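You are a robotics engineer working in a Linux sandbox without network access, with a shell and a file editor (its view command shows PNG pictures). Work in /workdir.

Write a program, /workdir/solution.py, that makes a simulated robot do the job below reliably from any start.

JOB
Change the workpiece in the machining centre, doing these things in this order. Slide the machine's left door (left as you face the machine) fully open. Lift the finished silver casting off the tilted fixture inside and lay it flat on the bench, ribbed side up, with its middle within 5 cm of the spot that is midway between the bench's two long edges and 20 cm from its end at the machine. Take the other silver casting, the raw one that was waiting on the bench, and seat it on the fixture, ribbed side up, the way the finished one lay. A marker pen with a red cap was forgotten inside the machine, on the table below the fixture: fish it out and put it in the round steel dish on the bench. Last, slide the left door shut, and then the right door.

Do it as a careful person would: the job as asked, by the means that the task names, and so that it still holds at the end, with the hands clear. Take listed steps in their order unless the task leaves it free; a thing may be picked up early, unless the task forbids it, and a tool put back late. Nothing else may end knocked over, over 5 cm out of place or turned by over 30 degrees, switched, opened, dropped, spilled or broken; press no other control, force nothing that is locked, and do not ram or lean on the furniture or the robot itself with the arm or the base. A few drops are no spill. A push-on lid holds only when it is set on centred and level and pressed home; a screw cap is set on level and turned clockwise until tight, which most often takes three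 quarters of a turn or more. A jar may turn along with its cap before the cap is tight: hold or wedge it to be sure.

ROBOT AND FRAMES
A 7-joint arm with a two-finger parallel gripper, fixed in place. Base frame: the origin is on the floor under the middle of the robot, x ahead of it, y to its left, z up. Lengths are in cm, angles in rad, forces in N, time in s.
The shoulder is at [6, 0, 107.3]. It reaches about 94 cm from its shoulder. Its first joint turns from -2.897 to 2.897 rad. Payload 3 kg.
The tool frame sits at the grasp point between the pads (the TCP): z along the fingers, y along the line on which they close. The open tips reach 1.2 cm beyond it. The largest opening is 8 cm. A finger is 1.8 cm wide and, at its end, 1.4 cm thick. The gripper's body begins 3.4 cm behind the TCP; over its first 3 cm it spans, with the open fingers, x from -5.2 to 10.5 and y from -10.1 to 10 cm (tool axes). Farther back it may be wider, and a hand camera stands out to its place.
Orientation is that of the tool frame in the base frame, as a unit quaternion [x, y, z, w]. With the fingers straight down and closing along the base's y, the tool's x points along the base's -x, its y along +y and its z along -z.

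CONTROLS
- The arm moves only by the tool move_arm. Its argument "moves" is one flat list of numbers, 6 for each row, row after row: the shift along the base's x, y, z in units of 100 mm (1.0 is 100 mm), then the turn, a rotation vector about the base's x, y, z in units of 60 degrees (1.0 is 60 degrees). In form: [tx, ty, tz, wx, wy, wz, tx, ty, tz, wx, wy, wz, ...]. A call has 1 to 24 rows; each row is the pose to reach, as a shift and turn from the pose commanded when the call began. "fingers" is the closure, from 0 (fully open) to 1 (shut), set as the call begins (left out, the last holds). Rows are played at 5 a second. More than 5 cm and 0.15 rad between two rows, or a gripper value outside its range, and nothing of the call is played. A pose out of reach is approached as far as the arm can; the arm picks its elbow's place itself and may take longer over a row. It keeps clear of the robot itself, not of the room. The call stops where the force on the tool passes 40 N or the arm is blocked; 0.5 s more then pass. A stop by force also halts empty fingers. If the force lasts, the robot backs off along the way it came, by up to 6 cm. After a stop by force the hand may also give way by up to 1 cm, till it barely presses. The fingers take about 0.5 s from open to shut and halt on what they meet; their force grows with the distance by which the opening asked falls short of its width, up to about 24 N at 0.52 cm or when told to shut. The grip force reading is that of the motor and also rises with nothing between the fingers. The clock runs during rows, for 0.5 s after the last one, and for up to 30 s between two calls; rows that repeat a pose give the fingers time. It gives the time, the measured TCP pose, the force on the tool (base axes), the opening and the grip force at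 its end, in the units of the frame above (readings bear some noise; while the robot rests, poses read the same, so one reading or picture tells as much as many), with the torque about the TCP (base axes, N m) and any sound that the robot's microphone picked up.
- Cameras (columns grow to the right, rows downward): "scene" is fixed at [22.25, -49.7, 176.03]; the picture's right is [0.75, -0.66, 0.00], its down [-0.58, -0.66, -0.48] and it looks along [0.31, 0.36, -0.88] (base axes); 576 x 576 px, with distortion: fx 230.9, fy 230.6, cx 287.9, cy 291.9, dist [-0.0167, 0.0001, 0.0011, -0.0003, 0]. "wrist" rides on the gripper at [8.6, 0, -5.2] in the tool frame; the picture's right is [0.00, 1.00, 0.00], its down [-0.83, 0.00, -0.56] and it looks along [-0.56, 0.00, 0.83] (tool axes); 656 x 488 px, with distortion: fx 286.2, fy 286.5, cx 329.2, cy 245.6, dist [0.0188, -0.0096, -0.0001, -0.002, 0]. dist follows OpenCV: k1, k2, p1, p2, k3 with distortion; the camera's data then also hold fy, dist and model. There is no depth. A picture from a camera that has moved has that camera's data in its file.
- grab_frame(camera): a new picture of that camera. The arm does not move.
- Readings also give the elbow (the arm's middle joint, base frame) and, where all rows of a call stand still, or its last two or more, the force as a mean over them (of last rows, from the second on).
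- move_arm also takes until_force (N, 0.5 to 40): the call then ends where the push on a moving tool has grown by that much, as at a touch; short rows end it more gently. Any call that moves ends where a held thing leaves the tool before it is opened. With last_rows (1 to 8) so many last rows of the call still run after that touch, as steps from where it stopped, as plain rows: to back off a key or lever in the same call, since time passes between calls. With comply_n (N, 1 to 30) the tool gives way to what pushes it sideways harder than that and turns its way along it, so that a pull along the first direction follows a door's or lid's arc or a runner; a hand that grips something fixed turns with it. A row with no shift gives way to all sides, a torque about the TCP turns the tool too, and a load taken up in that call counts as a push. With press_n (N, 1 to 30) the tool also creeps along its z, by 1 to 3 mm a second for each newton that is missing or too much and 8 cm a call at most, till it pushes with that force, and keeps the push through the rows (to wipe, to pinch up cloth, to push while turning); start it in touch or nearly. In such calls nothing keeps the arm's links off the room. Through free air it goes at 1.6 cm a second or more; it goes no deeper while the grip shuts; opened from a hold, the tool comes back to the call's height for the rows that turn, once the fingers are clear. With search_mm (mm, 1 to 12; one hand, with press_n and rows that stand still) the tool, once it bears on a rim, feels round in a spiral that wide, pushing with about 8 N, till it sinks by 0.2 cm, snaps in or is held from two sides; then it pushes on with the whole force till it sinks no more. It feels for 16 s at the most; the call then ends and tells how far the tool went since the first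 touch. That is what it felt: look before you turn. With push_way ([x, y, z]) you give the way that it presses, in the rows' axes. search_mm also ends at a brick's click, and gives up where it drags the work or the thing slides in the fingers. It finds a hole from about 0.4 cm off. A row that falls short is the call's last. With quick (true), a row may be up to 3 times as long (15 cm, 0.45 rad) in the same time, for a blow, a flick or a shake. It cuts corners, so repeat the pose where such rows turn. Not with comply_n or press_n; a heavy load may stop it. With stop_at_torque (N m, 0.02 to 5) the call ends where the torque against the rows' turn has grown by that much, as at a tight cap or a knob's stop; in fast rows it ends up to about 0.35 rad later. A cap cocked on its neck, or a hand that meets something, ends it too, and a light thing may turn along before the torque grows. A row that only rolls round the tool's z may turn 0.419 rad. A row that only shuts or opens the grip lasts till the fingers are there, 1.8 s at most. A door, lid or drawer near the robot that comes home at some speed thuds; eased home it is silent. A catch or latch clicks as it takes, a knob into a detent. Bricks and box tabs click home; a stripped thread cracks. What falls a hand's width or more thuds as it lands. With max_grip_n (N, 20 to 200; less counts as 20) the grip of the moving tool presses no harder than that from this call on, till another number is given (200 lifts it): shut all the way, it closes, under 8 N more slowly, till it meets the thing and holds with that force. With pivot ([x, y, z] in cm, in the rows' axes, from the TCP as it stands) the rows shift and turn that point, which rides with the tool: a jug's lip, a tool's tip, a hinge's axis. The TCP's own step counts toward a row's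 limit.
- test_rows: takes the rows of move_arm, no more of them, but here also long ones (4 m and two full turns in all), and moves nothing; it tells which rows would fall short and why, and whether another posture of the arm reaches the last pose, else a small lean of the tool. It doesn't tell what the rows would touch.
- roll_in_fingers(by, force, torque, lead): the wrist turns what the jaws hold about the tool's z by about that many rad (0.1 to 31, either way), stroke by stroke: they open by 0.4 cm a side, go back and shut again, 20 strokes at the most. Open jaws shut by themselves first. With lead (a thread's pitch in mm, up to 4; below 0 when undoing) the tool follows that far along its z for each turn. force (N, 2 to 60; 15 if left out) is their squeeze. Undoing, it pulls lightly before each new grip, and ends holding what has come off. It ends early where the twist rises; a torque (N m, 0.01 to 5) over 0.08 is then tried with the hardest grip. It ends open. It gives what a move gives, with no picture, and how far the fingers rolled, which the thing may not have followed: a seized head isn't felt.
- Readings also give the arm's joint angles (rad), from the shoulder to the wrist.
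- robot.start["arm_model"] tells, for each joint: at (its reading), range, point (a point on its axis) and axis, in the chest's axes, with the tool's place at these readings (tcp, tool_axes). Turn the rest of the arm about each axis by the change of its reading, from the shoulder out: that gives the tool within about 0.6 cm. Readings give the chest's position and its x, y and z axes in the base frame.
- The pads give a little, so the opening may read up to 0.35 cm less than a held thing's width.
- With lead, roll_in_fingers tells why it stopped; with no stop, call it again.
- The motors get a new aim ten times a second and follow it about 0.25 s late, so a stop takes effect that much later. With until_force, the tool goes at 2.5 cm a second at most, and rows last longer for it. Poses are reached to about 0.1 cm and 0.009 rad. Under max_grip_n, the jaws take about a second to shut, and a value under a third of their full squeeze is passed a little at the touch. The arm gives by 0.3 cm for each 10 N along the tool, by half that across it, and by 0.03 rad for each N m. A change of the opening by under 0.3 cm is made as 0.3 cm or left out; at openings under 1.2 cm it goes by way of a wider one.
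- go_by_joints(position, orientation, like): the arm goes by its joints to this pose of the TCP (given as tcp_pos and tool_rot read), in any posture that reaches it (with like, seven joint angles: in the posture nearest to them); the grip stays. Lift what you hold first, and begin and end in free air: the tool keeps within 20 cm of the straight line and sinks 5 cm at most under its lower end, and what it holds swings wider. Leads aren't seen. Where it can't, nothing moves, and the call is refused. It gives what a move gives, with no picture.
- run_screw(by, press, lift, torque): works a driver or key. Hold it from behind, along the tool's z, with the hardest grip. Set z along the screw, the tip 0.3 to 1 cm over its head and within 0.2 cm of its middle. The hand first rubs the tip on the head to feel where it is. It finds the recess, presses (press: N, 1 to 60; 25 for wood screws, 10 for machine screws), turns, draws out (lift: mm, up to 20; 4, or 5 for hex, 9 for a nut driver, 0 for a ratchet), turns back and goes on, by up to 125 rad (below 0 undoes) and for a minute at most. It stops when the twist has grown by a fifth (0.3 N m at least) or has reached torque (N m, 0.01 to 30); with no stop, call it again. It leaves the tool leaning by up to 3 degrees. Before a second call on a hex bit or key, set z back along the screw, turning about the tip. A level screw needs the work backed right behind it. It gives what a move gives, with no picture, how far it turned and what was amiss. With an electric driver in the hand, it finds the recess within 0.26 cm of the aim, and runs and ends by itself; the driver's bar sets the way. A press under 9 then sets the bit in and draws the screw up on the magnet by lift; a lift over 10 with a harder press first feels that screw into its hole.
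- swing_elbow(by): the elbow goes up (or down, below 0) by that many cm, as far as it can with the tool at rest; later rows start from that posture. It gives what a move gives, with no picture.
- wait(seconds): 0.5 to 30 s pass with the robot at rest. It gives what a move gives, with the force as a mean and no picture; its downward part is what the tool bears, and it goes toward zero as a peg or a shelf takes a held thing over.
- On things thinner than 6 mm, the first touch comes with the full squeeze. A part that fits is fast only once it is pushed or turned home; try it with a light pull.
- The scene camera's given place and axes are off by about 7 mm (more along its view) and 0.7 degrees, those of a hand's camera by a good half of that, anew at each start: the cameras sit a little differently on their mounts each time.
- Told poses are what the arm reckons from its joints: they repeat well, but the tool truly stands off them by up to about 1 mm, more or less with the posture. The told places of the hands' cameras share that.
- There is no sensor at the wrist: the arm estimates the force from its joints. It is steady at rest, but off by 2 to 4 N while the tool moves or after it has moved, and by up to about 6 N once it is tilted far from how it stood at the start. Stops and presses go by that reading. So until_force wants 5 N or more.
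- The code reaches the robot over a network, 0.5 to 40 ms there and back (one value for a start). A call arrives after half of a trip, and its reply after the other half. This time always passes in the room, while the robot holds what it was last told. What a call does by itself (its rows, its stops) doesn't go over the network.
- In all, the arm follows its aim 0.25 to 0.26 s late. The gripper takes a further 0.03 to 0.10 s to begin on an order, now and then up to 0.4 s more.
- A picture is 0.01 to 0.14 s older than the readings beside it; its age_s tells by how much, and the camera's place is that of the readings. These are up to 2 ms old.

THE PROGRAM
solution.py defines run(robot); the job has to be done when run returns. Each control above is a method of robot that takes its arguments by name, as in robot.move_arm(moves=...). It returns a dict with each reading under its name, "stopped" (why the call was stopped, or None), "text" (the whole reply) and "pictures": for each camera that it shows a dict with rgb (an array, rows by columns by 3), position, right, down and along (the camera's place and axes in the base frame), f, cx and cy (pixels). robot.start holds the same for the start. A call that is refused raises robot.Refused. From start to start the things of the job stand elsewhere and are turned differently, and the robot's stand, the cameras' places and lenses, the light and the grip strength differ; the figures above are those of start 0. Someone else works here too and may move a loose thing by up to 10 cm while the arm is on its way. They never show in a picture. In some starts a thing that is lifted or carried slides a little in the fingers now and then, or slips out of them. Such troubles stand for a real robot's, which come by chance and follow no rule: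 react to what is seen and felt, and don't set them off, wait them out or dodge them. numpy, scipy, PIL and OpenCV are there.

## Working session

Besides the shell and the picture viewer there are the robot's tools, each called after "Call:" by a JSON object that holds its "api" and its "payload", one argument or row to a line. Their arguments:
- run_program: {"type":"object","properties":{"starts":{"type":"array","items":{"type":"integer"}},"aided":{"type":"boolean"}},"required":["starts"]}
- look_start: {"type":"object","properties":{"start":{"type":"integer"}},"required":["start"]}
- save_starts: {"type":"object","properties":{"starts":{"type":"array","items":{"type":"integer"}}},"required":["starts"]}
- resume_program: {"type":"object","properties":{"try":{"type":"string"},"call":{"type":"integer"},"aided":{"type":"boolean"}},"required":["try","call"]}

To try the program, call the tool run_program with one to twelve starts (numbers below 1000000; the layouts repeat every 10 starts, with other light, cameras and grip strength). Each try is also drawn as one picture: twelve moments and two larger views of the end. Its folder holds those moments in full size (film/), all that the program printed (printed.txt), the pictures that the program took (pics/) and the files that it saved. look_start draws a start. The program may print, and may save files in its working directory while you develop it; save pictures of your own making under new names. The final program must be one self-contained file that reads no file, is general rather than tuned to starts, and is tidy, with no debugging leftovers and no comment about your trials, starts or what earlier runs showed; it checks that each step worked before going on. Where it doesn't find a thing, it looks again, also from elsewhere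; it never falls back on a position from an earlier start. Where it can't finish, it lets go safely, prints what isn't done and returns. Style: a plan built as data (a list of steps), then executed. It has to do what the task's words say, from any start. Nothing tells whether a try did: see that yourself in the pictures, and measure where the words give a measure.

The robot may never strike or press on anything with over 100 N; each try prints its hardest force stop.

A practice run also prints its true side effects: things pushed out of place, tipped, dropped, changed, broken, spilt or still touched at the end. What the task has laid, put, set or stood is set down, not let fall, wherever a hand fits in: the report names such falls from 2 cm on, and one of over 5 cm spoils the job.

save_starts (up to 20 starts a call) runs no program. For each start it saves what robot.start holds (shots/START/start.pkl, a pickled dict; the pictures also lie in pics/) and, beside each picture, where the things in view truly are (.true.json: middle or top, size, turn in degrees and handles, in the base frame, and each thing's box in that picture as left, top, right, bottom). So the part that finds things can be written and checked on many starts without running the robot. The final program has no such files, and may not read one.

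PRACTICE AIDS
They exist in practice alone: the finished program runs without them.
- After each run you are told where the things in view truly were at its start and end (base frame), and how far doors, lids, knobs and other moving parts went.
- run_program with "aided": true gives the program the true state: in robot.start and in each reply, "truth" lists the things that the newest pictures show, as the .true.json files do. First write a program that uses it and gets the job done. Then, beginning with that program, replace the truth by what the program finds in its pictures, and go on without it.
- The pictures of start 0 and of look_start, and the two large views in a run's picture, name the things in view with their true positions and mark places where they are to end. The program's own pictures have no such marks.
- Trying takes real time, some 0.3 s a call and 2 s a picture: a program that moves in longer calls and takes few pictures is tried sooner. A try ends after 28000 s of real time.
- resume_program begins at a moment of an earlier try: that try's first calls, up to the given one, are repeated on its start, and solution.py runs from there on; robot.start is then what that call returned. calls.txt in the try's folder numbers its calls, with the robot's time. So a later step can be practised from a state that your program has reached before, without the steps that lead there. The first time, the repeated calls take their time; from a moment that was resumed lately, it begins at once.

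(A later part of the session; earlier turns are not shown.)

```bash
cd /workdir; head -30 runs/047_start107/calls.txt | tr '\n' ';'; ls runs/047_start107 runs/047_start107/pics | head -30; for s in 27 29 21; do echo; grep -E '^  #' runs/039_start$s/log.txt | grep -v picture | grep -v wait | sed -n '1,12p' | sed -E 's/F \[[^]]*\] w [0-9. ]*//' | cut -c1-120; done
```

```text
1 1.2 s move_arm;2 3.5 s move_arm;3 7.0 s move_arm;4 8.0 s wait;5 8.1 s grab_frame;6 11.4 s move_arm;7 12.4 s wait;8 12.4 s grab_frame;9 14.8 s move_arm;10 15.8 s wait;11 15.9 s grab_frame;12 19.2 s move_arm;13 20.3 s wait;14 20.3 s grab_frame;15 25.1 s move_arm;16 27.8 s move_arm;17 28.9 s wait;18 28.9 s grab_frame;19 30.0 s wait;20 31.5 s move_arm;21 32.6 s wait;22 32.6 s grab_frame;23 34.2 s move_arm;24 35.2 s wait;25 35.3 s grab_frame;26 36.4 s wait;27 37.9 s move_arm;28 39.0 s wait;29 39.0 s grab_frame;30 40.6 s move_arm;runs/047_start107:
calls.txt
film
film.png
pics
printed.txt
solution.py

runs/047_start107/pics:
000_scene.json
000_scene.png
000_wrist.json
000_wrist.png
006_wrist.json
006_wrist.png
010_wrist.json
010_wrist.png
013_wrist.json
013_wrist.png
017_wrist.json
017_wrist.png
022_wrist.json
022_wrist.png
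028_wrist.json
028_wrist.png
031_wrist.json
031_wrist.png
037_wrist.json
037_wrist.png
040_wrist.json

  #1 move_ t=1.1 [33.52, -2.53, 143.31] q [-0.  -0.6 -0.   1.7 -0.   2.1 -0.1] el []  
  #2 move_ t=2.9 [27.92, -1.99, 147.27] q [-0.  -0.6 -0.   1.5 -0.   2.2  0. ] el []  
  #3 move_ t=6.0 [23.52, -17.57, 152.68] q [-0.2 -1.  -0.1  1.9 -0.4  1.5  0.4] el []  
  #6 move_ t=10.3 [26.84, -21.06, 152.39] q [ 0.1 -1.  -0.3  1.9 -0.3  1.5  0. ] el [-41. -35. 131.]  
  #9 move_ t=13.7 [32.92, -34.7, 150.98] q [ 0.4 -0.8 -0.8  1.5 -0.   1.5  0.1] el [-31. -35. 134.]  
  #12 move_ t=18.1 [36.77, -25.96, 150.77] q [ 0.3 -0.8 -0.4  1.8 -0.6  1.3 -0.5] el [-35. -34. 134.]  
  #15 move_ t=23.6 [23.54, -17.52, 152.66] q [-0.2 -1.  -0.1  1.9 -0.5  1.5  0.4] el [-47. -30. 131.]  
  #16 move_ t=26.3 [33.95, 3.99, 143.95] q [-0.1 -0.9  0.3  2.  -0.3  1.6  0.9] el [-46. -28. 133.]  
  #19 go_by t=28.8 [34.0, 3.96, 143.91] q [ 0.4 -0.8  0.1  2.  -0.6  1.7  1.1] el [-37. -32. 135.]  
  #20 move_ t=30.1 [33.97, 4.01, 143.95] q [ 0.4 -0.8  0.1  2.  -0.6  1.7  1.1] el [-37. -32. 135.]  
  #21 move_ t=32.0 [38.91, -0.96, 144.67] q [ 0.3 -0.9  0.1  2.2 -0.9  1.4  1.1] el [-38. -34. 134.]  
  #22 move_ t=34.1 [40.09, -2.11, 138.68] q [ 0.3 -0.9  0.   2.4 -0.9  1.3  1.2] el [-38. -35. 133.]  

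  #1 move_ t=1.1 [30.36, 14.44, 148.03] q [ 0.4 -0.5  0.   1.4  0.   2.2  0.5] el []  
  #2 move_ t=3.5 [24.86, 11.27, 147.3] q [ 0.6 -0.6 -0.   1.5 -0.   2.2  0. ] el []  
  #3 move_ t=7.4 [23.49, -17.61, 152.62] q [ 0.2 -1.1 -0.1  1.9 -0.7  1.7  0.6] el []  
  #6 move_ t=11.7 [26.84, -20.91, 152.43] q [ 0.5 -1.1 -0.3  1.8 -0.6  1.6  0.2] el [-34. -41. 128.]  
  #9 move_ t=15.0 [32.77, -34.43, 150.98] q [ 0.7 -1.  -0.7  1.5 -0.4  1.6  0.4] el [-25. -40. 129.]  
  #12 move_ t=19.4 [36.62, -25.67, 150.72] q [ 0.6 -1.  -0.5  1.8 -0.9  1.5 -0.3] el [-28. -39. 131.]  
  #15 move_ t=24.8 [23.58, -17.64, 152.61] q [ 0.3 -1.1 -0.1  1.9 -0.7  1.7  0.6] el [-40. -37. 130.]  
  #16 move_ t=27.6 [34.23, 3.83, 143.99] q [ 0.3 -0.8  0.2  2.  -0.5  1.7  1. ] el [-40. -32. 134.]  
  #19 move_ t=29.9 [34.22, 3.8, 143.99] q [ 0.3 -0.8  0.2  2.  -0.5  1.7  1. ] el [-40. -32. 134.]  
  #20 move_ t=31.9 [39.18, -1.16, 144.65] q [ 0.2 -0.9  0.1  2.2 -0.8  1.3  1.1] el [-41. -33. 134.]  
  #21 move_ t=34.0 [40.34, -2.38, 138.66] q [ 0.2 -0.9  0.1  2.4 -0.8  1.2  1.1] el [-41. -34. 132.]  
  #22 move_ t=36.0 [42.77, -4.68, 136.52] q [ 0.2 -0.9 -0.   2.4 -0.9  1.1  1.2] el [-40. -33. 133.]  

  #1 move_ t=1.2 [33.17, 5.12, 149.95] q [ 0.  -0.4  0.1  1.3  0.   2.3  0.1] el []  
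  #2 move_ t=2.9 [27.65, 4.06, 147.25] q [ 0.1 -0.6  0.   1.5  0.   2.2 -0.1] el []  
  #3 move_ t=6.2 [23.48, -17.51, 152.64] q [-0.2 -1.  -0.1  1.9 -0.4  1.5  0.4] el []  
  #6 move_ t=10.6 [27.12, -21.71, 152.43] q [ 0.1 -1.  -0.3  1.8 -0.3  1.4 -0. ] el [-42. -35. 131.]  
  #9 move_ t=14.0 [33.18, -35.19, 150.96] q [ 0.4 -0.7 -0.8  1.5 -0.   1.5  0.1] el [-31. -34. 134.]  
  #12 move_ t=18.5 [36.94, -26.45, 150.85] q [ 0.3 -0.8 -0.4  1.8 -0.6  1.3 -0.5] el [-36. -34. 134.]  
  #15 move_ t=24.0 [23.46, -17.44, 152.63] q [-0.2 -1.  -0.1  1.9 -0.5  1.5  0.4] el [-47. -30. 131.]  
  #16 move_ t=26.7 [33.81, 3.86, 143.95] q [-0.1 -0.9  0.3  2.  -0.3  1.6  0.9] el [-46. -28. 133.]  
  #19 go_by t=29.4 [33.82, 3.86, 143.93] q [ 0.4 -0.8  0.1  2.  -0.6  1.7  1.1] el [-37. -32. 135.]  
  #20 move_ t=30.8 [33.82, 3.85, 143.99] q [ 0.4 -0.8  0.1  2.  -0.6  1.7  1.1] el [-37. -32. 135.]  
  #21 move_ t=32.7 [38.82, -1.01, 144.67] q [ 0.3 -0.9  0.1  2.2 -0.9  1.4  1.1] el [-38. -34. 134.]  
  #22 move_ t=34.8 [40.05, -2.14, 138.65] q [ 0.3 -1.   0.   2.4 -0.9  1.3  1.2] el [-39. -35. 132.]  
```

Call:
{"api": "save_starts", "payload": {
  "starts": [107,109,101,100,27,29]
}}

```text
shots/107: start.pkl, pics/000_scene.true.json, pics/000_wrist.true.json
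shots/109: start.pkl, pics/000_scene.true.json, pics/000_wrist.true.json
shots/101: start.pkl, pics/000_scene.true.json, pics/000_wrist.true.json
shots/100: start.pkl, pics/000_scene.true.json, pics/000_wrist.true.json
shots/27: start.pkl, pics/000_scene.true.json, pics/000_wrist.true.json
shots/29: start.pkl, pics/000_scene.true.json, pics/000_wrist.true.json
```

```bash
cd /workdir; ls; ls runs | tail -20; cat dev/src/f_arm.py
```

```text
dev
pics
runs
shots
solution.py
src
start0
v
039_start27
039_start28
039_start29
040_start21
041_start27
042_start27
043_start27
044_start27
045_start27
046_start21
047_start100
047_start101
047_start102
047_start103
047_start104
047_start105
047_start106
047_start107
047_start108
047_start109cat: dev/src/f_arm.py: No such file or directory
```

```bash
cd /workdir; cat dev/src/g_job.py
```

```text
cat: dev/src/g_job.py: No such file or directory
```

```bash
cd /workdir; ls src dev; cat dev/mk.sh; cat src/f_arm.py
```

```text
dev:
base.py
cal.pkl
cal0.pkl
e1.py
e10.py
e11.py
e12.py
e13.py
e14.py
e15.py
e15a.py
e16.py
e17.py
e18.py
e19.py
e2.py
e3.py
e4.py
e5.py
e6.py
e7.py
e8.py
e9.py
g_job_before_catch.txt
hooks.py
inhand.pkl
lg.sh
lib.py
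mc.npy
mk.sh
penpics.pkl
pl.sh
r.py
res.py
sheet.py
src_flat
sum.sh
t1.py
t10.py
t11.py
t12.py
t13.py
t14.py
t15.py
t16.py
t17.py
t18.py
t19.py
t2.py
t20.py
t21.py
t22.py
t23.py
t24.py
t25.py
t26.py
t27.py
t28.py
t29.py
t3.py
t30.py
t31.py
t32.py
t33.py
t34.py
t35.py
t36.py
t37.py
t4.py
t5.py
t6.py
t7.py
t8.py
t9.py

src:
a_geometry.py
b_vision.py
c_casting.py
d_machine.py
e_bench.py
f_arm.py
g_job.py
#!/bin/bash
cat /workdir/src/[a-z]_*.py "$@" > /workdir/solution.py

# ------------------------------------------------------------------- the arm

SHOULDER = np.array([6.0, 0.0, 107.3])
OPENING = 8.0
WRIST = (0, 0, -20.7)  # in the tool frame
CAMERA = pose([8.6, 0, -5.2]) @ turn("y", -34.2) @ turn("z", 90)  # in the tool frame
ROWS_PER_CALL, RAMP = 24, 5
FREE_STEP, LOADED_STEP = 4.0, 2.4  # cm a row at most


def bearing(position):
    """The heading of a place as seen from the shoulder."""
    return heading(np.asarray(position) - SHOULDER)


def radius(position):
    return np.linalg.norm((np.asarray(position) - SHOULDER)[:2])


def lean_and_yaw(T):
    """A tool pose's lean from straight down, and its yaw on the turn that the wrist can make."""
    axis = np.cross([0, 0, -1.0], T[:3, 2]) + 1e-12
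    lean = unit(axis) * math.acos(np.clip(-T[2, 2], -1, 1))
    yaw = heading(Rotation.from_rotvec(-lean).apply(-T[:3, 0]))
    return lean, bearing(T[:3, 3]) + 43 - wrap(bearing(T[:3, 3]) - yaw + 43)


def wrist_turn(T):
    """About what the last joint reads at a pose, in degrees."""
    return bearing(T[:3, 3]) - lean_and_yaw(T)[1]


def stretch(T):
    """Distance from the shoulder to the wrist; the arm is straight at 71.9 cm."""
    joint = apply(T, WRIST) - SHOULDER
    along = joint @ T[:3, 2]
    return math.hypot(along, math.sqrt(joint @ joint - along ** 2) - 8.8)


def reachable(T):
    return stretch(T) < 71.1 and -192 < wrist_turn(T) < 100


def viewpoint(eye, target, roll=0.0):
    """The tool pose that shows a target, above the fingers, to a camera at eye."""
    ray = unit(np.asarray(target, float) - eye)
    T = hand([0, 0, 0], heading(ray), math.degrees(math.acos(-ray[2])) - 24)
    T = twist(np.r_[0, 0, 0, ray * math.radians(roll)]) @ T
    return pose(eye - apply(T, CAMERA[:3, 3])) @ T


def between(A, B, t):
    """The pose a share t of the way from A to B."""
    (lean_a, yaw_a), (lean_b, yaw_b) = lean_and_yaw(A), lean_and_yaw(B)
    place, lean = A[:3, 3] + t * (B[:3, 3] - A[:3, 3]), lean_a + t * (lean_b - lean_a)
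    return twist(np.r_[place, lean]) @ hand([0, 0, 0], yaw_a + t * (yaw_b - yaw_a))


def rows_needed(A, B, step):
    """How many rows lead from A to B at step cm, and a like turn, a row."""
    angle = 8 * math.radians(gap(A, between(A, B, 1 / 8))[1])
    return max(gap(A, B)[0] / step, angle / min(0.125, 0.04 * step))


def eased(count):
    """Shares of a way, row by row, that start and end slowly."""
    speeds = np.minimum(1, np.minimum(np.arange(1, count + 1), np.arange(count, 0, -1)) / RAMP)
    return np.cumsum(speeds) / speeds.sum()


class Arm:
    """The robot's controls, in poses."""

    def __init__(self, robot):
        self.robot = robot
        self.reading = robot.start
        self.mount_error = np.zeros(6)
        self.top_step = FREE_STEP

    @property
    def tool(self):
        rotation = Rotation.from_quat(self.reading["tool_rot"])
        return pose(self.reading["tcp_pos"], rotation.as_matrix())

    @property
    def jaws(self):
        return self.reading["gripper_width"]

    @property
    def squeezes(self):
        return self.jaws > 0.6 and self.reading["grasp_force"] > 8

    def play(self, rows, **options):
        start, moves = self.tool, []
        for T in rows:
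            moves += [*(T[:3, 3] - start[:3, 3]) / 10, *rotation_between(start, T) * 3 / math.pi]
        self.reading = self.robot.move_arm(moves=[float(v) for v in moves], **options)
        return self.reading["stopped"]

    def move(self, target, step=4.0):
        """Move smoothly through free air and check that the hand got there."""
        step = min(step, self.top_step)
        calls = math.ceil(rows_needed(self.tool, target, step) / (ROWS_PER_CALL - RAMP) + 1e-6)
        for left in range(calls, 0, -1):
            start, end = self.tool, between(self.tool, target, 1 / left)
            count = min(math.ceil(rows_needed(start, end, step)) + RAMP - 1, ROWS_PER_CALL)
            stopped = self.play([between(start, end, t) for t in eased(count)])
            distance, angle = gap(self.tool, end)
            if stopped or distance > 1.8 or angle > 5:
                raise StepFailed(stopped or "the arm fell short of a pose")

    def feel(self, target, force, step=0.4):
        """Move slowly, up to a touch. Tells whether there was one."""
        start = self.tool
        count = int(np.clip(math.ceil(rows_needed(start, target, step)), 1, ROWS_PER_CALL))
        rows = [between(start, target, (i + 1) / count) for i in range(count)]
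        return bool(self.play(rows, until_force=force))

    def set_jaws(self, width):
        self.reading = self.robot.move_arm(moves=[0.0] * 18, fingers=float(1 - width / OPENING))
        return self.jaws

    def rest(self):
        self.reading = self.robot.wait(seconds=0.5)

    def look(self):
        """A picture from the hand's camera, with the arm at rest."""
        self.rest()
        picture = self.robot.grab_frame(camera="wrist")["pictures"]["wrist"]
        return View(picture, self.jaws).corrected(self.mount_error)

    def look_from(self, T):
        self.move(T)
        return self.look()

    def raise_elbow(self):
        """With the hand in free air, bring the elbow up into line with shoulder and hand."""
        joints, tool = self.reading["joint angles"], self.tool
        if abs(joints[2]) > 0.25:
            like = [math.radians(bearing(apply(tool, WRIST))), joints[1] * math.cos(joints[2]), 0,
                    joints[3], joints[4], joints[5], joints[6]]
            self.reading = self.robot.go_by_joints(
                position=self.reading["tcp_pos"], orientation=self.reading["tool_rot"], like=like)
```

```bash
cd /workdir; head -c 29000 src/g_job.py
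```

```text
# ------------------------------------------------------------------- the job

FINISHED, RAW, PEN = "finished casting", "raw casting", "pen"
FRONT, PORCH, OVER_BENCH = (-6, -19, 145), (-12, 22, 135), (-33, 38, 112)  # in the machine's frame
BEFORE_FIXTURE = (22, 12, 144)
LOOK_ROUND = (-45, -20, -70, 10, -100)  # headings from the shoulder
SURVEY_VIEWS = [((-8, -21, 150), 0), ((5, -25, 150), 35), ((5, -21, 150), -35)]  # eye, roll
BENCH_VIEWS = [((-41, 24, 130), (-38, 58, 72)), ((-54, 22, 126), (-42, 56, 72))]  # eye, target
TABLE_VIEWS = [((11, 0, 122), (32, 0, 93)), ((10, 2, 108), (36, 2, 93)),
               ((8, 16, 122), (30, 12, 93)), ((6, -8, 124), (28, -10, 93))]
RING_GRIPS = [hand([2.54, -1.41, 0.9], yaw) for yaw in (264.5, 84.5)]  # astride the bore's wall
RING_WALL, RING_OPENING, PEN_WIDTH = (0.9, 1.65), 2.6, (1.3, 2.3)
CLAMP_CLEARANCE, LEAST_ROOM = 9.7, 0.3
SAG = 0.9  # how far the arm gives when it takes up a casting's weight
ALL_ROUND = span(-180, 177, 3)
PEN_GRIPS = [(2.2, 58), (4.0, 38), (5.2, 15)]  # how far off its middle, how askew at most
WAYS_TO_PEN = [  # shifts from a grip: down before the fixture, then level in under it
    np.array([(-run, 0, 12), (-run, 0, 7), (-run, 0, 2.6), (0, 0, 2.6)]) for run in (3, 6, 9, 12)]
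HAND_OUTLINE = [(-5.45, 1.6), (-3.3, 6), (-1.8, 10.5), (1.8, 10.5), (3.3, 6)]  # half, in tool axes
HAND_POINTS = np.vstack([
    [(x, side * y, z) for x, y in HAND_OUTLINE for side in (-1, 1) for z in span(-10, -3.4, 0.66)],
    apply(CAMERA, shifts((-1.5, 1.5), span(-2.1, 2.1, 0.7), (-2.3, 0))[:, :3, 3]),
    *[circle(0, 0, z, 5.5, 2.5)[:, :3] for z in span(-30, -10, 2.5)]])


def require(condition, problem):
    if not condition:
        raise StepFailed(problem)


def within(value, limits):
    return limits[0] <= value <= limits[1]


def alike(A, B, distance, angle):
    return np.all(np.less(gap(A, B), (distance, angle)))


def raised(T, height):
    return shift(z=height) @ T


def leaned_into_reach(T):
    """A tool pose, tipped outward as far as it takes for the arm to reach it."""
    axis = toward(bearing(T[:3, 3]) - 90)
    for lean in np.radians(span(0, 30, 2)):
        leaned = pose(T[:3, 3], Rotation.from_rotvec(lean * axis).as_matrix() @ T[:3, :3])
        if reachable(leaned):
            return leaned
    raise StepFailed("a place on the bench is out of reach")


def way_to_handle(grip):
    """Poses that lead to a grip on a door's handle, the last stretch along the fingers."""
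    return [raised(backed(grip, 6), 5), backed(grip, 4)]


def room_on_way(points, way):
    return room_in_machine(np.vstack([points + step for step in [0, *way]]))


def pen_grips(pen):
    """The grips that the hand has room for, in the machine's frame: merit, pose, angle and way."""
    options = []
    yaws, pitches = span(-50, 50, 5), (25, 30, 35)
    for yaw, pitch, (back, most_askew) in itertools.product(yaws, pitches, PEN_GRIPS):
        along = pen[:3, 0] * np.sign(pen[:3, 0] @ toward(yaw) + 1e-9)
        askew = abs(wrap(heading(along) - yaw))
        grip = hand(pen[:3, 3] - back * along + [0, 0, 0.75], yaw, pitch)
        far_end = grip[:3, 3] + (PEN_LENGTH / 2 + back) * toward(yaw) - [0, 0, 0.75]
        points = np.vstack([apply(grip, HAND_POINTS), far_end])
        for way in WAYS_TO_PEN if askew <= most_askew else ():
            room = room_on_way(points, way)
            merit = min(room, 1.4) - (askew / 40) ** 2 - 0.2 * back + 0.04 * way[0, 0]
            options += [(merit, grip, askew, way)] if room > LEAST_ROOM else []
    return options


def fingers_clear(pen, place):
    """Whether the open fingers, pointing straight into the machine, miss the pen at a place."""
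    axis = pen[:2, 3] + span(-0.45, 0.45, 0.03)[:, None] * PEN_LENGTH * pen[:2, 0]
    beyond = np.abs(np.abs(axis - place[:2] - [0.2, 0]) - [0, 4.7]) - [1.1, 0.7]
    return np.linalg.norm(np.maximum(beyond, 0), axis=1).min() > PEN_RADIUS + 0.1


def pen_catch(pen):
    """The pose and the opening with which to catch a pen that the hand has no room to grip.

    The open fingers pinch a pen that points inward; the shut ones go behind one that lies across.
    """
    middle, inward = pen[:3, 3] + [0, 0, 0.75], pen[:3, 0] * np.sign(pen[0, 0])
    pinches = [middle - back * inward + [0, aside, 0]
               for back in span(2, 7.2, 0.1) for aside in span(-2.7, 2.7, 0.3)]
    pinches.sort(key=lambda place: np.linalg.norm(place - middle))
    catches = [(p, OPENING) for p in pinches if inward[0] > 0.5 and fingers_clear(pen, p)]
    catches += [(middle + side * PEN_LENGTH / 2 * inward + [depth, 0, 0], 0)
                for depth in span(0.4, 2.4, 0.2)[::-1] for side in (-1, 1)]
    for place, opening in catches:
        T = hand(place, 0, SEAT_TILT)
        if room_on_way(apply(T, HAND_POINTS), WAYS_TO_PEN[-1]) > LEAST_ROOM:
            return T, opening
    raise StepFailed("the hand has no room at the pen")


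def last_push(T, place):
    """The shift that brings a casting near enough to a place, if it is not so yet."""
    way = (place - T[:3, 3]) * [1, 1, 0]
    return way - 1.8 * unit(way) if np.linalg.norm(way) > 2.8 else np.zeros(3)


class Job:
    """What has been seen so far, and the actions and checks that the plan is made of."""

    def __init__(self, robot):
        self.arm = Arm(robot)
        self.machine = self.seat = self.bench = self.dish = None
        self.fixture_views = []
        self.sharpness = 0.0  # the share of a casting's edges that this camera shows
        self.doors = {LEFT: SHUT, RIGHT: OPEN}  # where to look for them first
        self.things = {}  # where the castings and the pen were last seen or left
        self.carried = self.held = None  # what is in the fingers, and its pose in the tool frame
        self.vacated = None  # where the raw casting lay
        self.trail = []  # the way back out of a tight place

    # Getting about

    def at(self, point):
        return apply(self.machine, point)

    def local(self, T):
        return inverse(self.machine) @ T

    def is_in_machine(self, T):
        return self.local(T)[0, 3] > 0

    def on_edge(self, place):
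        """The hand lying level, so that the held casting hangs on the finger in its bore."""
        roll = -90 * np.sign(apply(self.held, [*BORE, 0])[1])
        return hand(place, bearing(place) - 72, 97, roll)

    def on_edge_over(self, T):
        return self.on_edge([*T[:2, 3], BENCH_TOP + 30])

    def station(self, point, like=None):
        """The hand at a point of the machine's frame: upright, turned like a pose, or on edge."""
        place = self.at(point)
        if self.carried in (FINISHED, RAW):
            return self.on_edge(place)
        return hand(place, bearing(place) - (0 if like is None else wrist_turn(like)))

    def travel(self, T):
        """Move through free air, going round the front of the robot with the elbow up."""
        start, end = self.local(self.arm.tool)[1, 3], self.local(T)[1, 3]
        for point in (FRONT, PORCH, OVER_BENCH)[::1 if start < end else -1]:
            if min(start, end) + 6 < point[1] < max(start, end) - 2:
                self.arm.move(self.station(point, like=T))
                self.arm.raise_elbow()
        self.arm.move(T)

    def go_in(self, *poses, step=3.0):
        for T in poses:
            self.trail.append(self.arm.tool)
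            self.arm.move(T, step=step)

    def go_out(self, step=3.0, keep=0):
        while len(self.trail) > keep:
            self.arm.move(self.trail[-1], step=step)
            self.trail.pop()

    def look_from(self, eye, target, roll=0.0):
        self.travel(viewpoint(eye, target, roll))
        return self.arm.look()

    def convincing(self, quality):
        return quality > 0.72 * self.sharpness

    # Holding things

    def take_hold(self, name, T):
        self.carried, self.held = name, inverse(self.arm.tool) @ T
        self.arm.top_step = FREE_STEP if name == PEN else LOADED_STEP

    def lose_hold(self):
        self.things[self.carried] = self.arm.tool @ self.held
        self.carried = self.held = None
        self.arm.top_step = FREE_STEP

    def carrying(self, T):
        """The tool pose that has the held thing at a pose."""
        return T @ inverse(self.held)

    def see_in_fingers(self):
        """Measure how the held thing now sits in the grip."""
        view, tool = self.arm.look(), self.arm.tool
        require(self.arm.squeezes, f"the {self.carried} is no longer in the fingers")
        if self.carried == PEN:
            T = pen_in_fingers(view, tool, self.held)
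        else:
            T, quality = casting_in_fingers(view, tool, self.held)
            require(self.convincing(quality), "the casting in the fingers could not be made out")
        self.held = inverse(tool) @ T
        return view

    # The machine and its doors

    def spot_machine(self):
        """The machine's rough frame, from a look round with the arm drawn in."""
        way = bearing(self.arm.tool[:3, 3])
        self.arm.move(hand(SHOULDER + 22 * toward(way) + [0, 0, 40], way))
        for way in LOOK_ROUND:
            middle = np.append((SHOULDER + 78 * toward(way))[:2], SEAT[2, 3])
            view = self.arm.look_from(viewpoint(SHOULDER + 15 * toward(way) + [0, 0, 43], middle))
            rough, _ = search_casting(view, middle, 33, SEAT_TILT, way - 90 + span(-45, 45, 3))
            casting, quality = casting_near(view, rough, 1.0)
            if quality > 0.33:
                return machine_under(casting)
        raise StepFailed("no casting was seen on the fixture")

    def survey_machine(self, views):
        machine, mount_error, quality = survey(views, self.machine)
        require(quality > 0.3, "the views of the fixture do not agree")
        self.machine, self.arm.mount_error = machine, mount_error
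        self.seat = self.things[FINISHED] = machine @ SEAT
        return quality

    def find_machine(self):
        self.arm.set_jaws(OPENING)
        self.machine = self.spot_machine()
        self.trail = [self.arm.tool]
        views = [self.arm.look_from(viewpoint(self.at(eye), self.at(SEAT[:3, 3]), roll))
                 for eye, roll in SURVEY_VIEWS]
        self.sharpness, self.fixture_views = self.survey_machine(views), views
        self.go_out()

    def machine_is_found(self):
        return self.seat is not None

    def handle_grip(self, side, slid):
        """The hand turns with the door, to keep clear of what stands beside the opening."""
        return self.machine @ hand([0, handle_y(side, slid), 136.5], side * 0.85 * slid, 58)

    def see_door(self, side):
        """Look for a door until it is seen from straight before its handle."""
        for guess in (self.doors[side], OPEN / 2, SHUT, OPEN):
            for _ in range(2):
                grip = self.handle_grip(side, guess)
                eye = grip[:3, 3] - 22 * toward(heading(grip[:3, 2])) + [0, 0, 6]
                slid, score = find_door(self.look_from(eye, grip[:3, 3] - [0, 0, 5]),
                                        self.machine, side)
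                if score > 0.3 and abs(slid - guess) < 3:
                    self.doors[side] = slid
                    return slid
                guess = np.clip(slid, SHUT, OPEN)
        raise StepFailed("the door's handle was not found")

    def slide_door(self, side, end):
        """Take a door's handle loosely between the fingers and ease it up to its stop."""
        arm, slid = self.arm, self.see_door(side)
        way = 1 if end == OPEN else -1
        arm.raise_elbow()
        arm.set_jaws(5.5)
        clear, before = way_to_handle(self.handle_grip(side, slid))
        arm.move(clear)
        self.go_in(before, self.handle_grip(side, slid), step=2)
        try:
            arm.set_jaws(2 * HANDLE_RADIUS + 0.7)
            if abs(end - slid) > 2:
                arm.move(self.handle_grip(side, end - 0.6 * way), step=1.1)
            arm.feel(self.handle_grip(side, end + 1.3 * way), 20, step=0.08)
        finally:
            self.trail = way_to_handle(arm.tool)
            self.doors[side] = abs(self.local(arm.tool)[1, 3]) - handle_y(LEFT, SHUT)
            arm.set_jaws(5.5)
        self.go_out()

    def door_is(self, side, end):
        return abs(self.see_door(side) - end) < 0.8

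    # The bench

    def find_bench(self):
        for eye, target in BENCH_VIEWS:
            view = self.look_from(self.at(eye), self.at(target))
            bench, score = find_bench(view, self.machine @ BENCH_FROM_MACHINE)
            if score > 0.25:
                self.bench = bench
                self.see_casting_on_bench(RAW, view)
                self.see_dish(view)
                return

    def bench_is_found(self):
        return self.dish is not None

    def is_over_bench(self, T):
        x, y, _ = apply(inverse(self.bench), T[:3, 3])
        return x < 0 and abs(y) < BENCH_WIDTH / 2

    def bench_views(self, last_seen, first=None):
        """Pictures to look for a thing in: the one at hand, one from close by, then wide ones."""
        if first is not None:
            yield first
        if last_seen is not None and self.is_over_bench(last_seen):
            place = np.append(last_seen[:2, 3], BENCH_TOP + 2)
            eye = SHOULDER + np.clip(radius(place) - 22, 40, 62) * toward(bearing(place))
            yield self.look_from(np.append(eye[:2], BENCH_TOP + 37), place)
        for eye, target in BENCH_VIEWS:
            yield self.look_from(self.at(eye), self.at(target))

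    def castings_beside(self, name):
        """The castings on the bench, other than the one named."""
        return [T for other, T in self.things.items()
                if other not in (name, PEN, self.carried) and self.is_over_bench(T)]

    def see_casting_on_bench(self, name, view=None):
        middle = apply(self.bench, [-45, -10, HALF_THICKNESS])
        for view in self.bench_views(self.things.get(name), view):
            rough, _ = search_casting(view, middle, 48, 0, ALL_ROUND, self.castings_beside(name))
            T, quality = casting_near(view, rough, 1.0)
            if self.convincing(quality):
                self.things[name] = T
                return T
        raise StepFailed(f"the {name} was not found on the bench")

    def see_dish(self, view=None):
        for view in self.bench_views(self.dish, view):
            dish, score = find_dish(view, self.bench, self.castings_beside(None))
            if score > 0.42:
                self.dish = dish
                return view
        raise StepFailed("the dish was not found")

    # Taking the castings

    def see_casting_on_fixture(self, name):
        for eye, roll in SURVEY_VIEWS[1:]:
            view = self.look_from(self.at(eye), self.seat[:3, 3], roll)
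            rough, _ = search_casting(view, self.seat[:3, 3], 12, SEAT_TILT,
                                      heading(self.seat[:3, 0]) + span(-45, 45, 3))
            for guess, reach in ((self.seat, 1.0), (rough, 1.0), (self.seat, 3.0)):
                T, quality = casting_near(view, guess, reach)
                if self.convincing(quality):
                    self.things[name] = T
                    return T
        raise StepFailed(f"the {name} was not found on the fixture")

    def see_casting_below(self, name):
        view = self.arm.look()
        for reach in (1.0, 3.0):
            T, quality = casting_near(view, self.things[name], reach)
            if self.convincing(quality):
                self.things[name] = T
                return T
        raise StepFailed(f"the {name} is not where it was seen")

    def grip_casting(self, name, grip):
        """From above a casting, close in on it by eye and grip the whole wall of its bore."""
        arm = self.arm
        self.go_in(backed(self.see_casting_below(name) @ grip, 2.8), step=2)
        casting = self.see_casting_below(name)
        arm.move(backed(casting @ grip, 2.4), step=1)
        arm.feel(backed(casting @ grip, -0.8), 8, step=0.15)
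        require(gap(arm.tool, casting @ grip)[0] < 0.6, "the fingers did not get round the wall")
        require(any(within(arm.set_jaws(0), RING_WALL) for _ in range(2)),
                "the fingers missed the bore's wall")
        self.take_hold(name, casting)

    def lift_casting(self, T):
        """Lift the casting to a pose, taking its weight first so that it drags on no guide pin."""
        rows = [raised(self.arm.tool, SAG * t) for t in (1 / 3, 2 / 3, 1)]
        end = raised(self.carrying(T), SAG)
        stopped = self.arm.play(rows + [between(rows[-1], end, t) for t in eased(16)])
        require(not stopped, stopped)
        self.see_in_fingers()

    def way_to_fixture(self, T):
        """Poses from the porch in to above a tool pose on the fixture, passing over the clamps."""
        above = pose(CLAMP_CLEARANCE * self.seat[:3, 2]) @ T
        before = pose(self.machine[:3, :3] @ [-35, 5, 0]) @ above
        if self.carried:
            before = self.station(BEFORE_FIXTURE)
        return [self.station(PORCH, like=T), before, above]

    def take_off_fixture(self, name):
        arm, grip = self.arm, RING_GRIPS[0]
        casting = self.seat if self.fixture_views else self.see_casting_on_fixture(name)
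        arm.set_jaws(RING_OPENING)
        porch, *way = self.way_to_fixture(casting @ grip)
        self.travel(porch)
        arm.raise_elbow()
        self.go_in(*way)
        if self.fixture_views:
            views, self.fixture_views = self.fixture_views + [arm.look()], []
            self.survey_machine(views)
        self.grip_casting(name, grip)
        self.lift_casting(self.seat @ shift(z=5))
        self.trail = self.way_to_fixture(self.carrying(self.seat))
        self.go_out()

    def draw_nearer(self, name):
        """Hook the shut fingers into a casting's bore, or a nearer pocket, and draw it in."""
        arm, casting = self.arm, self.things[name]
        bore = apply(casting, [*BORE, 1.4])
        out = toward(bearing(bore))
        place = bore - 1.8 * out if radius(bore) < 87 else min(apply(casting, POCKETS), key=radius)
        hook = leaned_into_reach(hand(place, bearing(bore) + 180))
        distance = max(radius(apply(casting, RING_GRIPS[0][:3, 3])) - 76.5, 2) + 1.2
        arm.set_jaws(0)
        self.travel(raised(hook, 8))
        require(alike(self.see_casting_below(name), casting, 1.2, 5), f"the {name} has moved")
        self.trail = [arm.tool]
        require(not arm.feel(hook, 10), "the fingers did not go into the casting")
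        arm.move(pose(-distance * out) @ hook, step=0.8)
        arm.move(pose(out) @ arm.tool, step=1)
        self.trail = [raised(arm.tool, 10)]
        self.go_out()

    def take_off_bench(self, name):
        for _ in range(4):
            casting = self.see_casting_on_bench(name)
            grips = [G for G in RING_GRIPS if reachable(backed(casting @ G, -0.5))]
            if grips:
                break
            self.draw_nearer(name)
        require(grips, f"the {name} lies out of reach")
        self.arm.set_jaws(RING_OPENING)
        self.travel(backed(casting @ grips[0], 9))
        self.grip_casting(name, grips[0])
        self.vacated = self.things[name]
        self.lift_casting(raised(self.vacated, 3))
        self.trail = [self.on_edge_over(self.arm.tool), raised(self.arm.tool, 7)]
        self.go_out()

    def take_casting(self, name):
        if self.carried:
            return
        if self.is_in_machine(self.things[name]):
            self.take_off_fixture(name)
        else:
            self.take_off_bench(name)

    # Setting the castings down

    def landing(self, place):
        """Where to lay the held casting: near a place, within reach and clear of the rest."""
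        others, now, options = self.castings_beside(None), self.arm.tool @ self.held, []
        along = turn("z", bearing(place))
        for short, aside, yaw in itertools.product(span(0, 9, 0.5), (-2, 0, 2), span(150, 230, 10)):
            T = flat(place + apply(along, [-short, aside, 0]), bearing(place) + yaw)
            if reachable(raised(self.carrying(T), -0.5)):
                room = min(room_beside(pose(push) @ T, others, self.dish)
                           for push in ([0, 0, 0], last_push(T, place)))
                cost = math.hypot(short, aside) + 0.01 * gap(now, T)[1] + 0.03 * abs(yaw - 185)
                options += [(cost - 2 * min(room, 3), T)] if room > LEAST_ROOM else []
        require(options, "the place on the bench is not free or out of reach")
        return min(options, key=lambda option: option[0])[1]

    def lay_on_bench(self, place):
        """Lay the held casting flat. If that is short of the place, the open fingers push it on."""
        arm = self.arm
        over = raised(self.carrying(self.landing(place)), 10)
        self.travel(self.on_edge_over(over))
        self.go_in(over)
        self.see_in_fingers()
        casting = self.landing(place)
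        down, push = self.carrying(casting), last_push(casting, place)
        arm.move(raised(down, 10))
        self.go_in(raised(down, 2.5), step=2)
        arm.feel(raised(down, -0.6), 17, step=0.2)
        require(arm.tool[2, 3] < down[2, 3] + 1.0, "the casting met something above the bench")
        arm.set_jaws(RING_OPENING)
        self.lose_hold()
        self.trail = [raised(down, 14)]
        if push.any():
            arm.move(raised(arm.tool, 0.4), step=1)
            end = pose(push) @ arm.tool
            end[2, 3] = (casting @ RING_GRIPS[0])[2, 3] + 1.2
            arm.move(leaned_into_reach(end), step=0.4)
        arm.move(raised(arm.tool, 3), step=1)
        self.go_out()

    def seat_casting(self):
        """Lower the held casting between the guide pins, measuring it afresh on the way."""
        arm = self.arm
        self.travel(self.station(PORCH, like=self.carrying(self.seat)))
        arm.raise_elbow()
        self.see_in_fingers()
        self.go_in(*self.way_to_fixture(self.carrying(self.seat))[1:])
        self.see_in_fingers()
        self.go_in(self.carrying(self.seat @ shift(y=0.05, z=5)), step=1.5)
        self.see_in_fingers()
        for _ in range(3):
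            arm.move(self.carrying(self.seat @ shift(y=0.05, z=4.5)), step=1)
            arm.feel(self.carrying(self.seat @ shift(z=-0.7)), 28, step=0.3)
            self.see_in_fingers()
            if alike(arm.tool @ self.held, self.seat, 0.7, 4):
                arm.set_jaws(RING_OPENING)
                self.lose_hold()
                arm.move(backed(arm.tool, 3), step=1)
                self.trail = self.way_to_fixture(backed(arm.tool, -3))
                return self.go_out()
            self.lift_casting(self.seat @ shift(z=4))
        raise StepFailed("the casting did not go down onto its seat")

    def unload(self):
        self.take_casting(FINISHED)
        self.lay_on_bench(apply(self.bench, SPOT))

    def finished_lies_on_spot(self):
        if self.carried or not self.is_over_bench(self.things[FINISHED]):
            return False
        T = self.see_casting_on_bench(FINISHED)
        return np.linalg.norm(T[:3, 3] - apply(self.bench, SPOT)) < 4.2 and T[2, 2] > 0.998

    def load(self):
        self.take_casting(RAW)
        self.seat_casting()

    def raw_is_seated(self):
        if self.carried or not self.is_in_machine(self.things[RAW]):
            return False
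        return alike(self.see_casting_on_fixture(RAW), self.seat, 0.6, 1.8)

    # The pen

    def see_pen_on_table(self):
        self.travel(self.station((-12, 0, 130)))
        self.trail = [self.arm.tool]
        for eye, target in TABLE_VIEWS:
            view = self.arm.look_from(viewpoint(self.at(eye), self.at(target)))
            pen, score = find_pen(view, TABLE_TOP + PEN_RADIUS)
            if score > 0.9:
                return pen
        raise StepFailed("the pen was not found")

    def see_pen_ahead(self):
        pen, score = find_pen(self.arm.look(), TABLE_TOP + PEN_RADIUS)
        require(score > 0.9, "the pen is not where it was seen")
        return pen

    def lower_fingers(self, grip, way):
        """From the start of a way, bring the fingers in under the fixture and down."""
        self.go_in(*[self.machine @ pose(step) @ grip for step in way[2:]], step=1.2)
        self.trail.append(self.arm.tool)
        self.arm.feel(self.machine @ grip, 10)

    def bring_pen_into_line(self, askew):
        for width in span(2.5, 3 + askew / 20, 0.4)[::-1]:
            self.arm.set_jaws(width)

    def draw_pen_out(self, pen):
        """Catch the pen, draw it toward the door and away from the rotary drive, and let go."""
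        arm, way = self.arm, WAYS_TO_PEN[-1]
        catch, opening = pen_catch(pen)
        arm.move(self.machine @ pose(way[0]) @ catch, step=2)
        arm.set_jaws(opening)
        self.lower_fingers(catch, way)
        if opening:
            self.bring_pen_into_line(askew=60)
            arm.set_jaws(0)
        x, y, _ = catch[:3, 3]
        aside = max(np.clip(pen[1, 3] - y, -1.5, 1.5), -9 - y)
        drawn = shift(max(29 - x, -4), aside) @ self.local(arm.tool)
        arm.feel(self.machine @ drawn, 15, step=0.3)
        arm.set_jaws(opening / 2)
        self.trail[-2:] = [self.machine @ raised(drawn, 3)]
        self.go_out(step=1.2, keep=2)
        arm.set_jaws(OPENING)

    def take_pen_off_table(self):
        """Grip the pen. One that lies too deep or askew is first brought round by the fingers."""
        arm, pen = self.arm, self.see_pen_on_table()
        self.trail.append(arm.tool)
        for _ in range(10):
            arm.set_jaws(OPENING)
            options = pen_grips(self.local(pen))
            if not options:
                self.draw_pen_out(self.local(pen))
                pen = self.see_pen_ahead()
                continue
            _, grip, askew, way = max(options, key=lambda option: option[0])
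            arm.move(self.machine @ pose(way[0]) @ grip, step=2)
            expected, pen = pen, self.see_pen_ahead()
            if not alike(pen, expected, 1.2, 8):
                continue
            self.lower_fingers(pose(self.local(pen - expected)[:3, 3]) @ grip, way)
            self.bring_pen_into_line(askew)
            if askew <= 25:
                return self.grip_pen(pen)
            arm.set_jaws(5.0)
            self.go_out(step=1.2, keep=2)
            pen = self.see_pen_ahead()
        raise StepFailed("the pen did not come into line with the hand")

    def grip_pen(self, pen):
        """Shut the fingers, which bring the pen into line, and come away with it."""
        arm = self.arm
        require(within(arm.set_jaws(0), PEN_WIDTH), "the fingers missed the pen")
        axis = np.cross(arm.tool[:3, 1], [0, 0, 1])
        middle = arm.tool[:3, 3] + axis * (axis @ (pen - arm.tool)[:3, 3])
        self.take_hold(PEN, flat([*middle[:2], pen[2, 3]], heading(axis)))
        self.go_out(step=1.5, keep=2)
        self.go_out()

    def laying_pen(self, place):
        """The tool pose that has the held pen level at a place, pointing along the bench."""
        return self.carrying(flat(place, heading(-np.sign(self.held[0, 0]) * self.bench[:3, 0])))

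    def lay_pen(self, place):
        self.go_in(raised(self.laying_pen(place), 2), step=2)
        self.arm.feel(self.laying_pen(place), 8)
        self.arm.set_jaws(self.arm.jaws + 1.2)
        self.lose_hold()
        self.go_out(step=1.5)

    def put_pen_away(self):
        if not self.carried:
            self.take_pen_off_table()
        self.see_dish()
        self.see_in_fingers()
        self.travel(raised(self.laying_pen(apply(self.dish, ON_SWARF)), 9))
        self.dish, score = dish_near(self.see_in_fingers(), self.dish)
        require(score > 0.33, "the dish is not where it was seen")
        self.lay_pen(apply(self.dish, ON_SWARF))

    def pen_is_in_dish(self):
        if self.carried or PEN not in self.things:
            return False
        pen, score = find_pen(self.see_dish(), BENCH_TOP + DISH_HEIGHT)
        return score > 0.5 and np.linalg.norm((pen - self.dish)[:2, 3]) < 3.5

    # After trouble

    def recover(self):
        """Back out to free air, leaving the fingers shut only on a thing that they carry."""
        self.arm.rest()
        if self.carried and not self.arm.squeezes:
            self.lose_hold()
        if self.arm.squeezes and not self.carried:
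            self.arm.set_jaws(self.arm.jaws + 1.5)
        self.go_out(step=1.5)

    def let_go_safely(self):
        """Set down what is held where it came from, or on the bench where room has been made."""
        self.recover()
        if self.carried == FINISHED and self.vacated is None:
            self.seat_casting()
        elif self.carried == PEN:
            place = np.append(self.vacated[:2, 3], BENCH_TOP + PEN_RADIUS + 1)
            self.travel(raised(self.laying_pen(place), 15))
            self.lay_pen(place)
        elif self.carried:
            self.lay_on_bench(self.vacated[:3, 3])


Step = collections.namedtuple("Step", "what act check arguments", 
```

```bash
cd /workdir; tail -c +29001 src/g_job.py
```

```text
defaults=[()])

PLAN = [
    Step("find the machine", Job.find_machine, Job.machine_is_found),
    Step("open the left door", Job.slide_door, Job.door_is, (LEFT, OPEN)),
    Step("find the bench, the raw casting and the dish", Job.find_bench, Job.bench_is_found),
    Step("lay the finished casting on the bench", Job.unload, Job.finished_lies_on_spot),
    Step("seat the raw casting on the fixture", Job.load, Job.raw_is_seated),
    Step("put the pen in the dish", Job.put_pen_away, Job.pen_is_in_dish),
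    Step("shut the left door", Job.slide_door, Job.door_is, (LEFT, SHUT)),
    Step("shut the right door", Job.slide_door, Job.door_is, (RIGHT, SHUT)),
]
TRIES = 5


def perform(job, step, troubles):
    """Do a step until its check holds. Tells whether it came to that."""
    for attempt in range(TRIES):
        try:
            if attempt:
                job.recover()
                if step.check(job, *step.arguments):
                    return True
            step.act(job, *step.arguments)
            require(step.check(job, *step.arguments), "the check after it did not hold")
            return True
        except troubles as trouble:
            print(f"Trouble with '{step.what}': {trouble}")
    return False


def run(robot):
    job, troubles = Job(robot), (StepFailed, robot.Refused)
    for index, step in enumerate(PLAN):
        if not perform(job, step, troubles):
            try:
                job.let_go_safely()
            except troubles as trouble:
                print(f"Trouble with letting go: {trouble}")
            print("Not done:", "; ".join(left.what for left in PLAN[index:]) + ".")
            return
    print("The job is done.")
```

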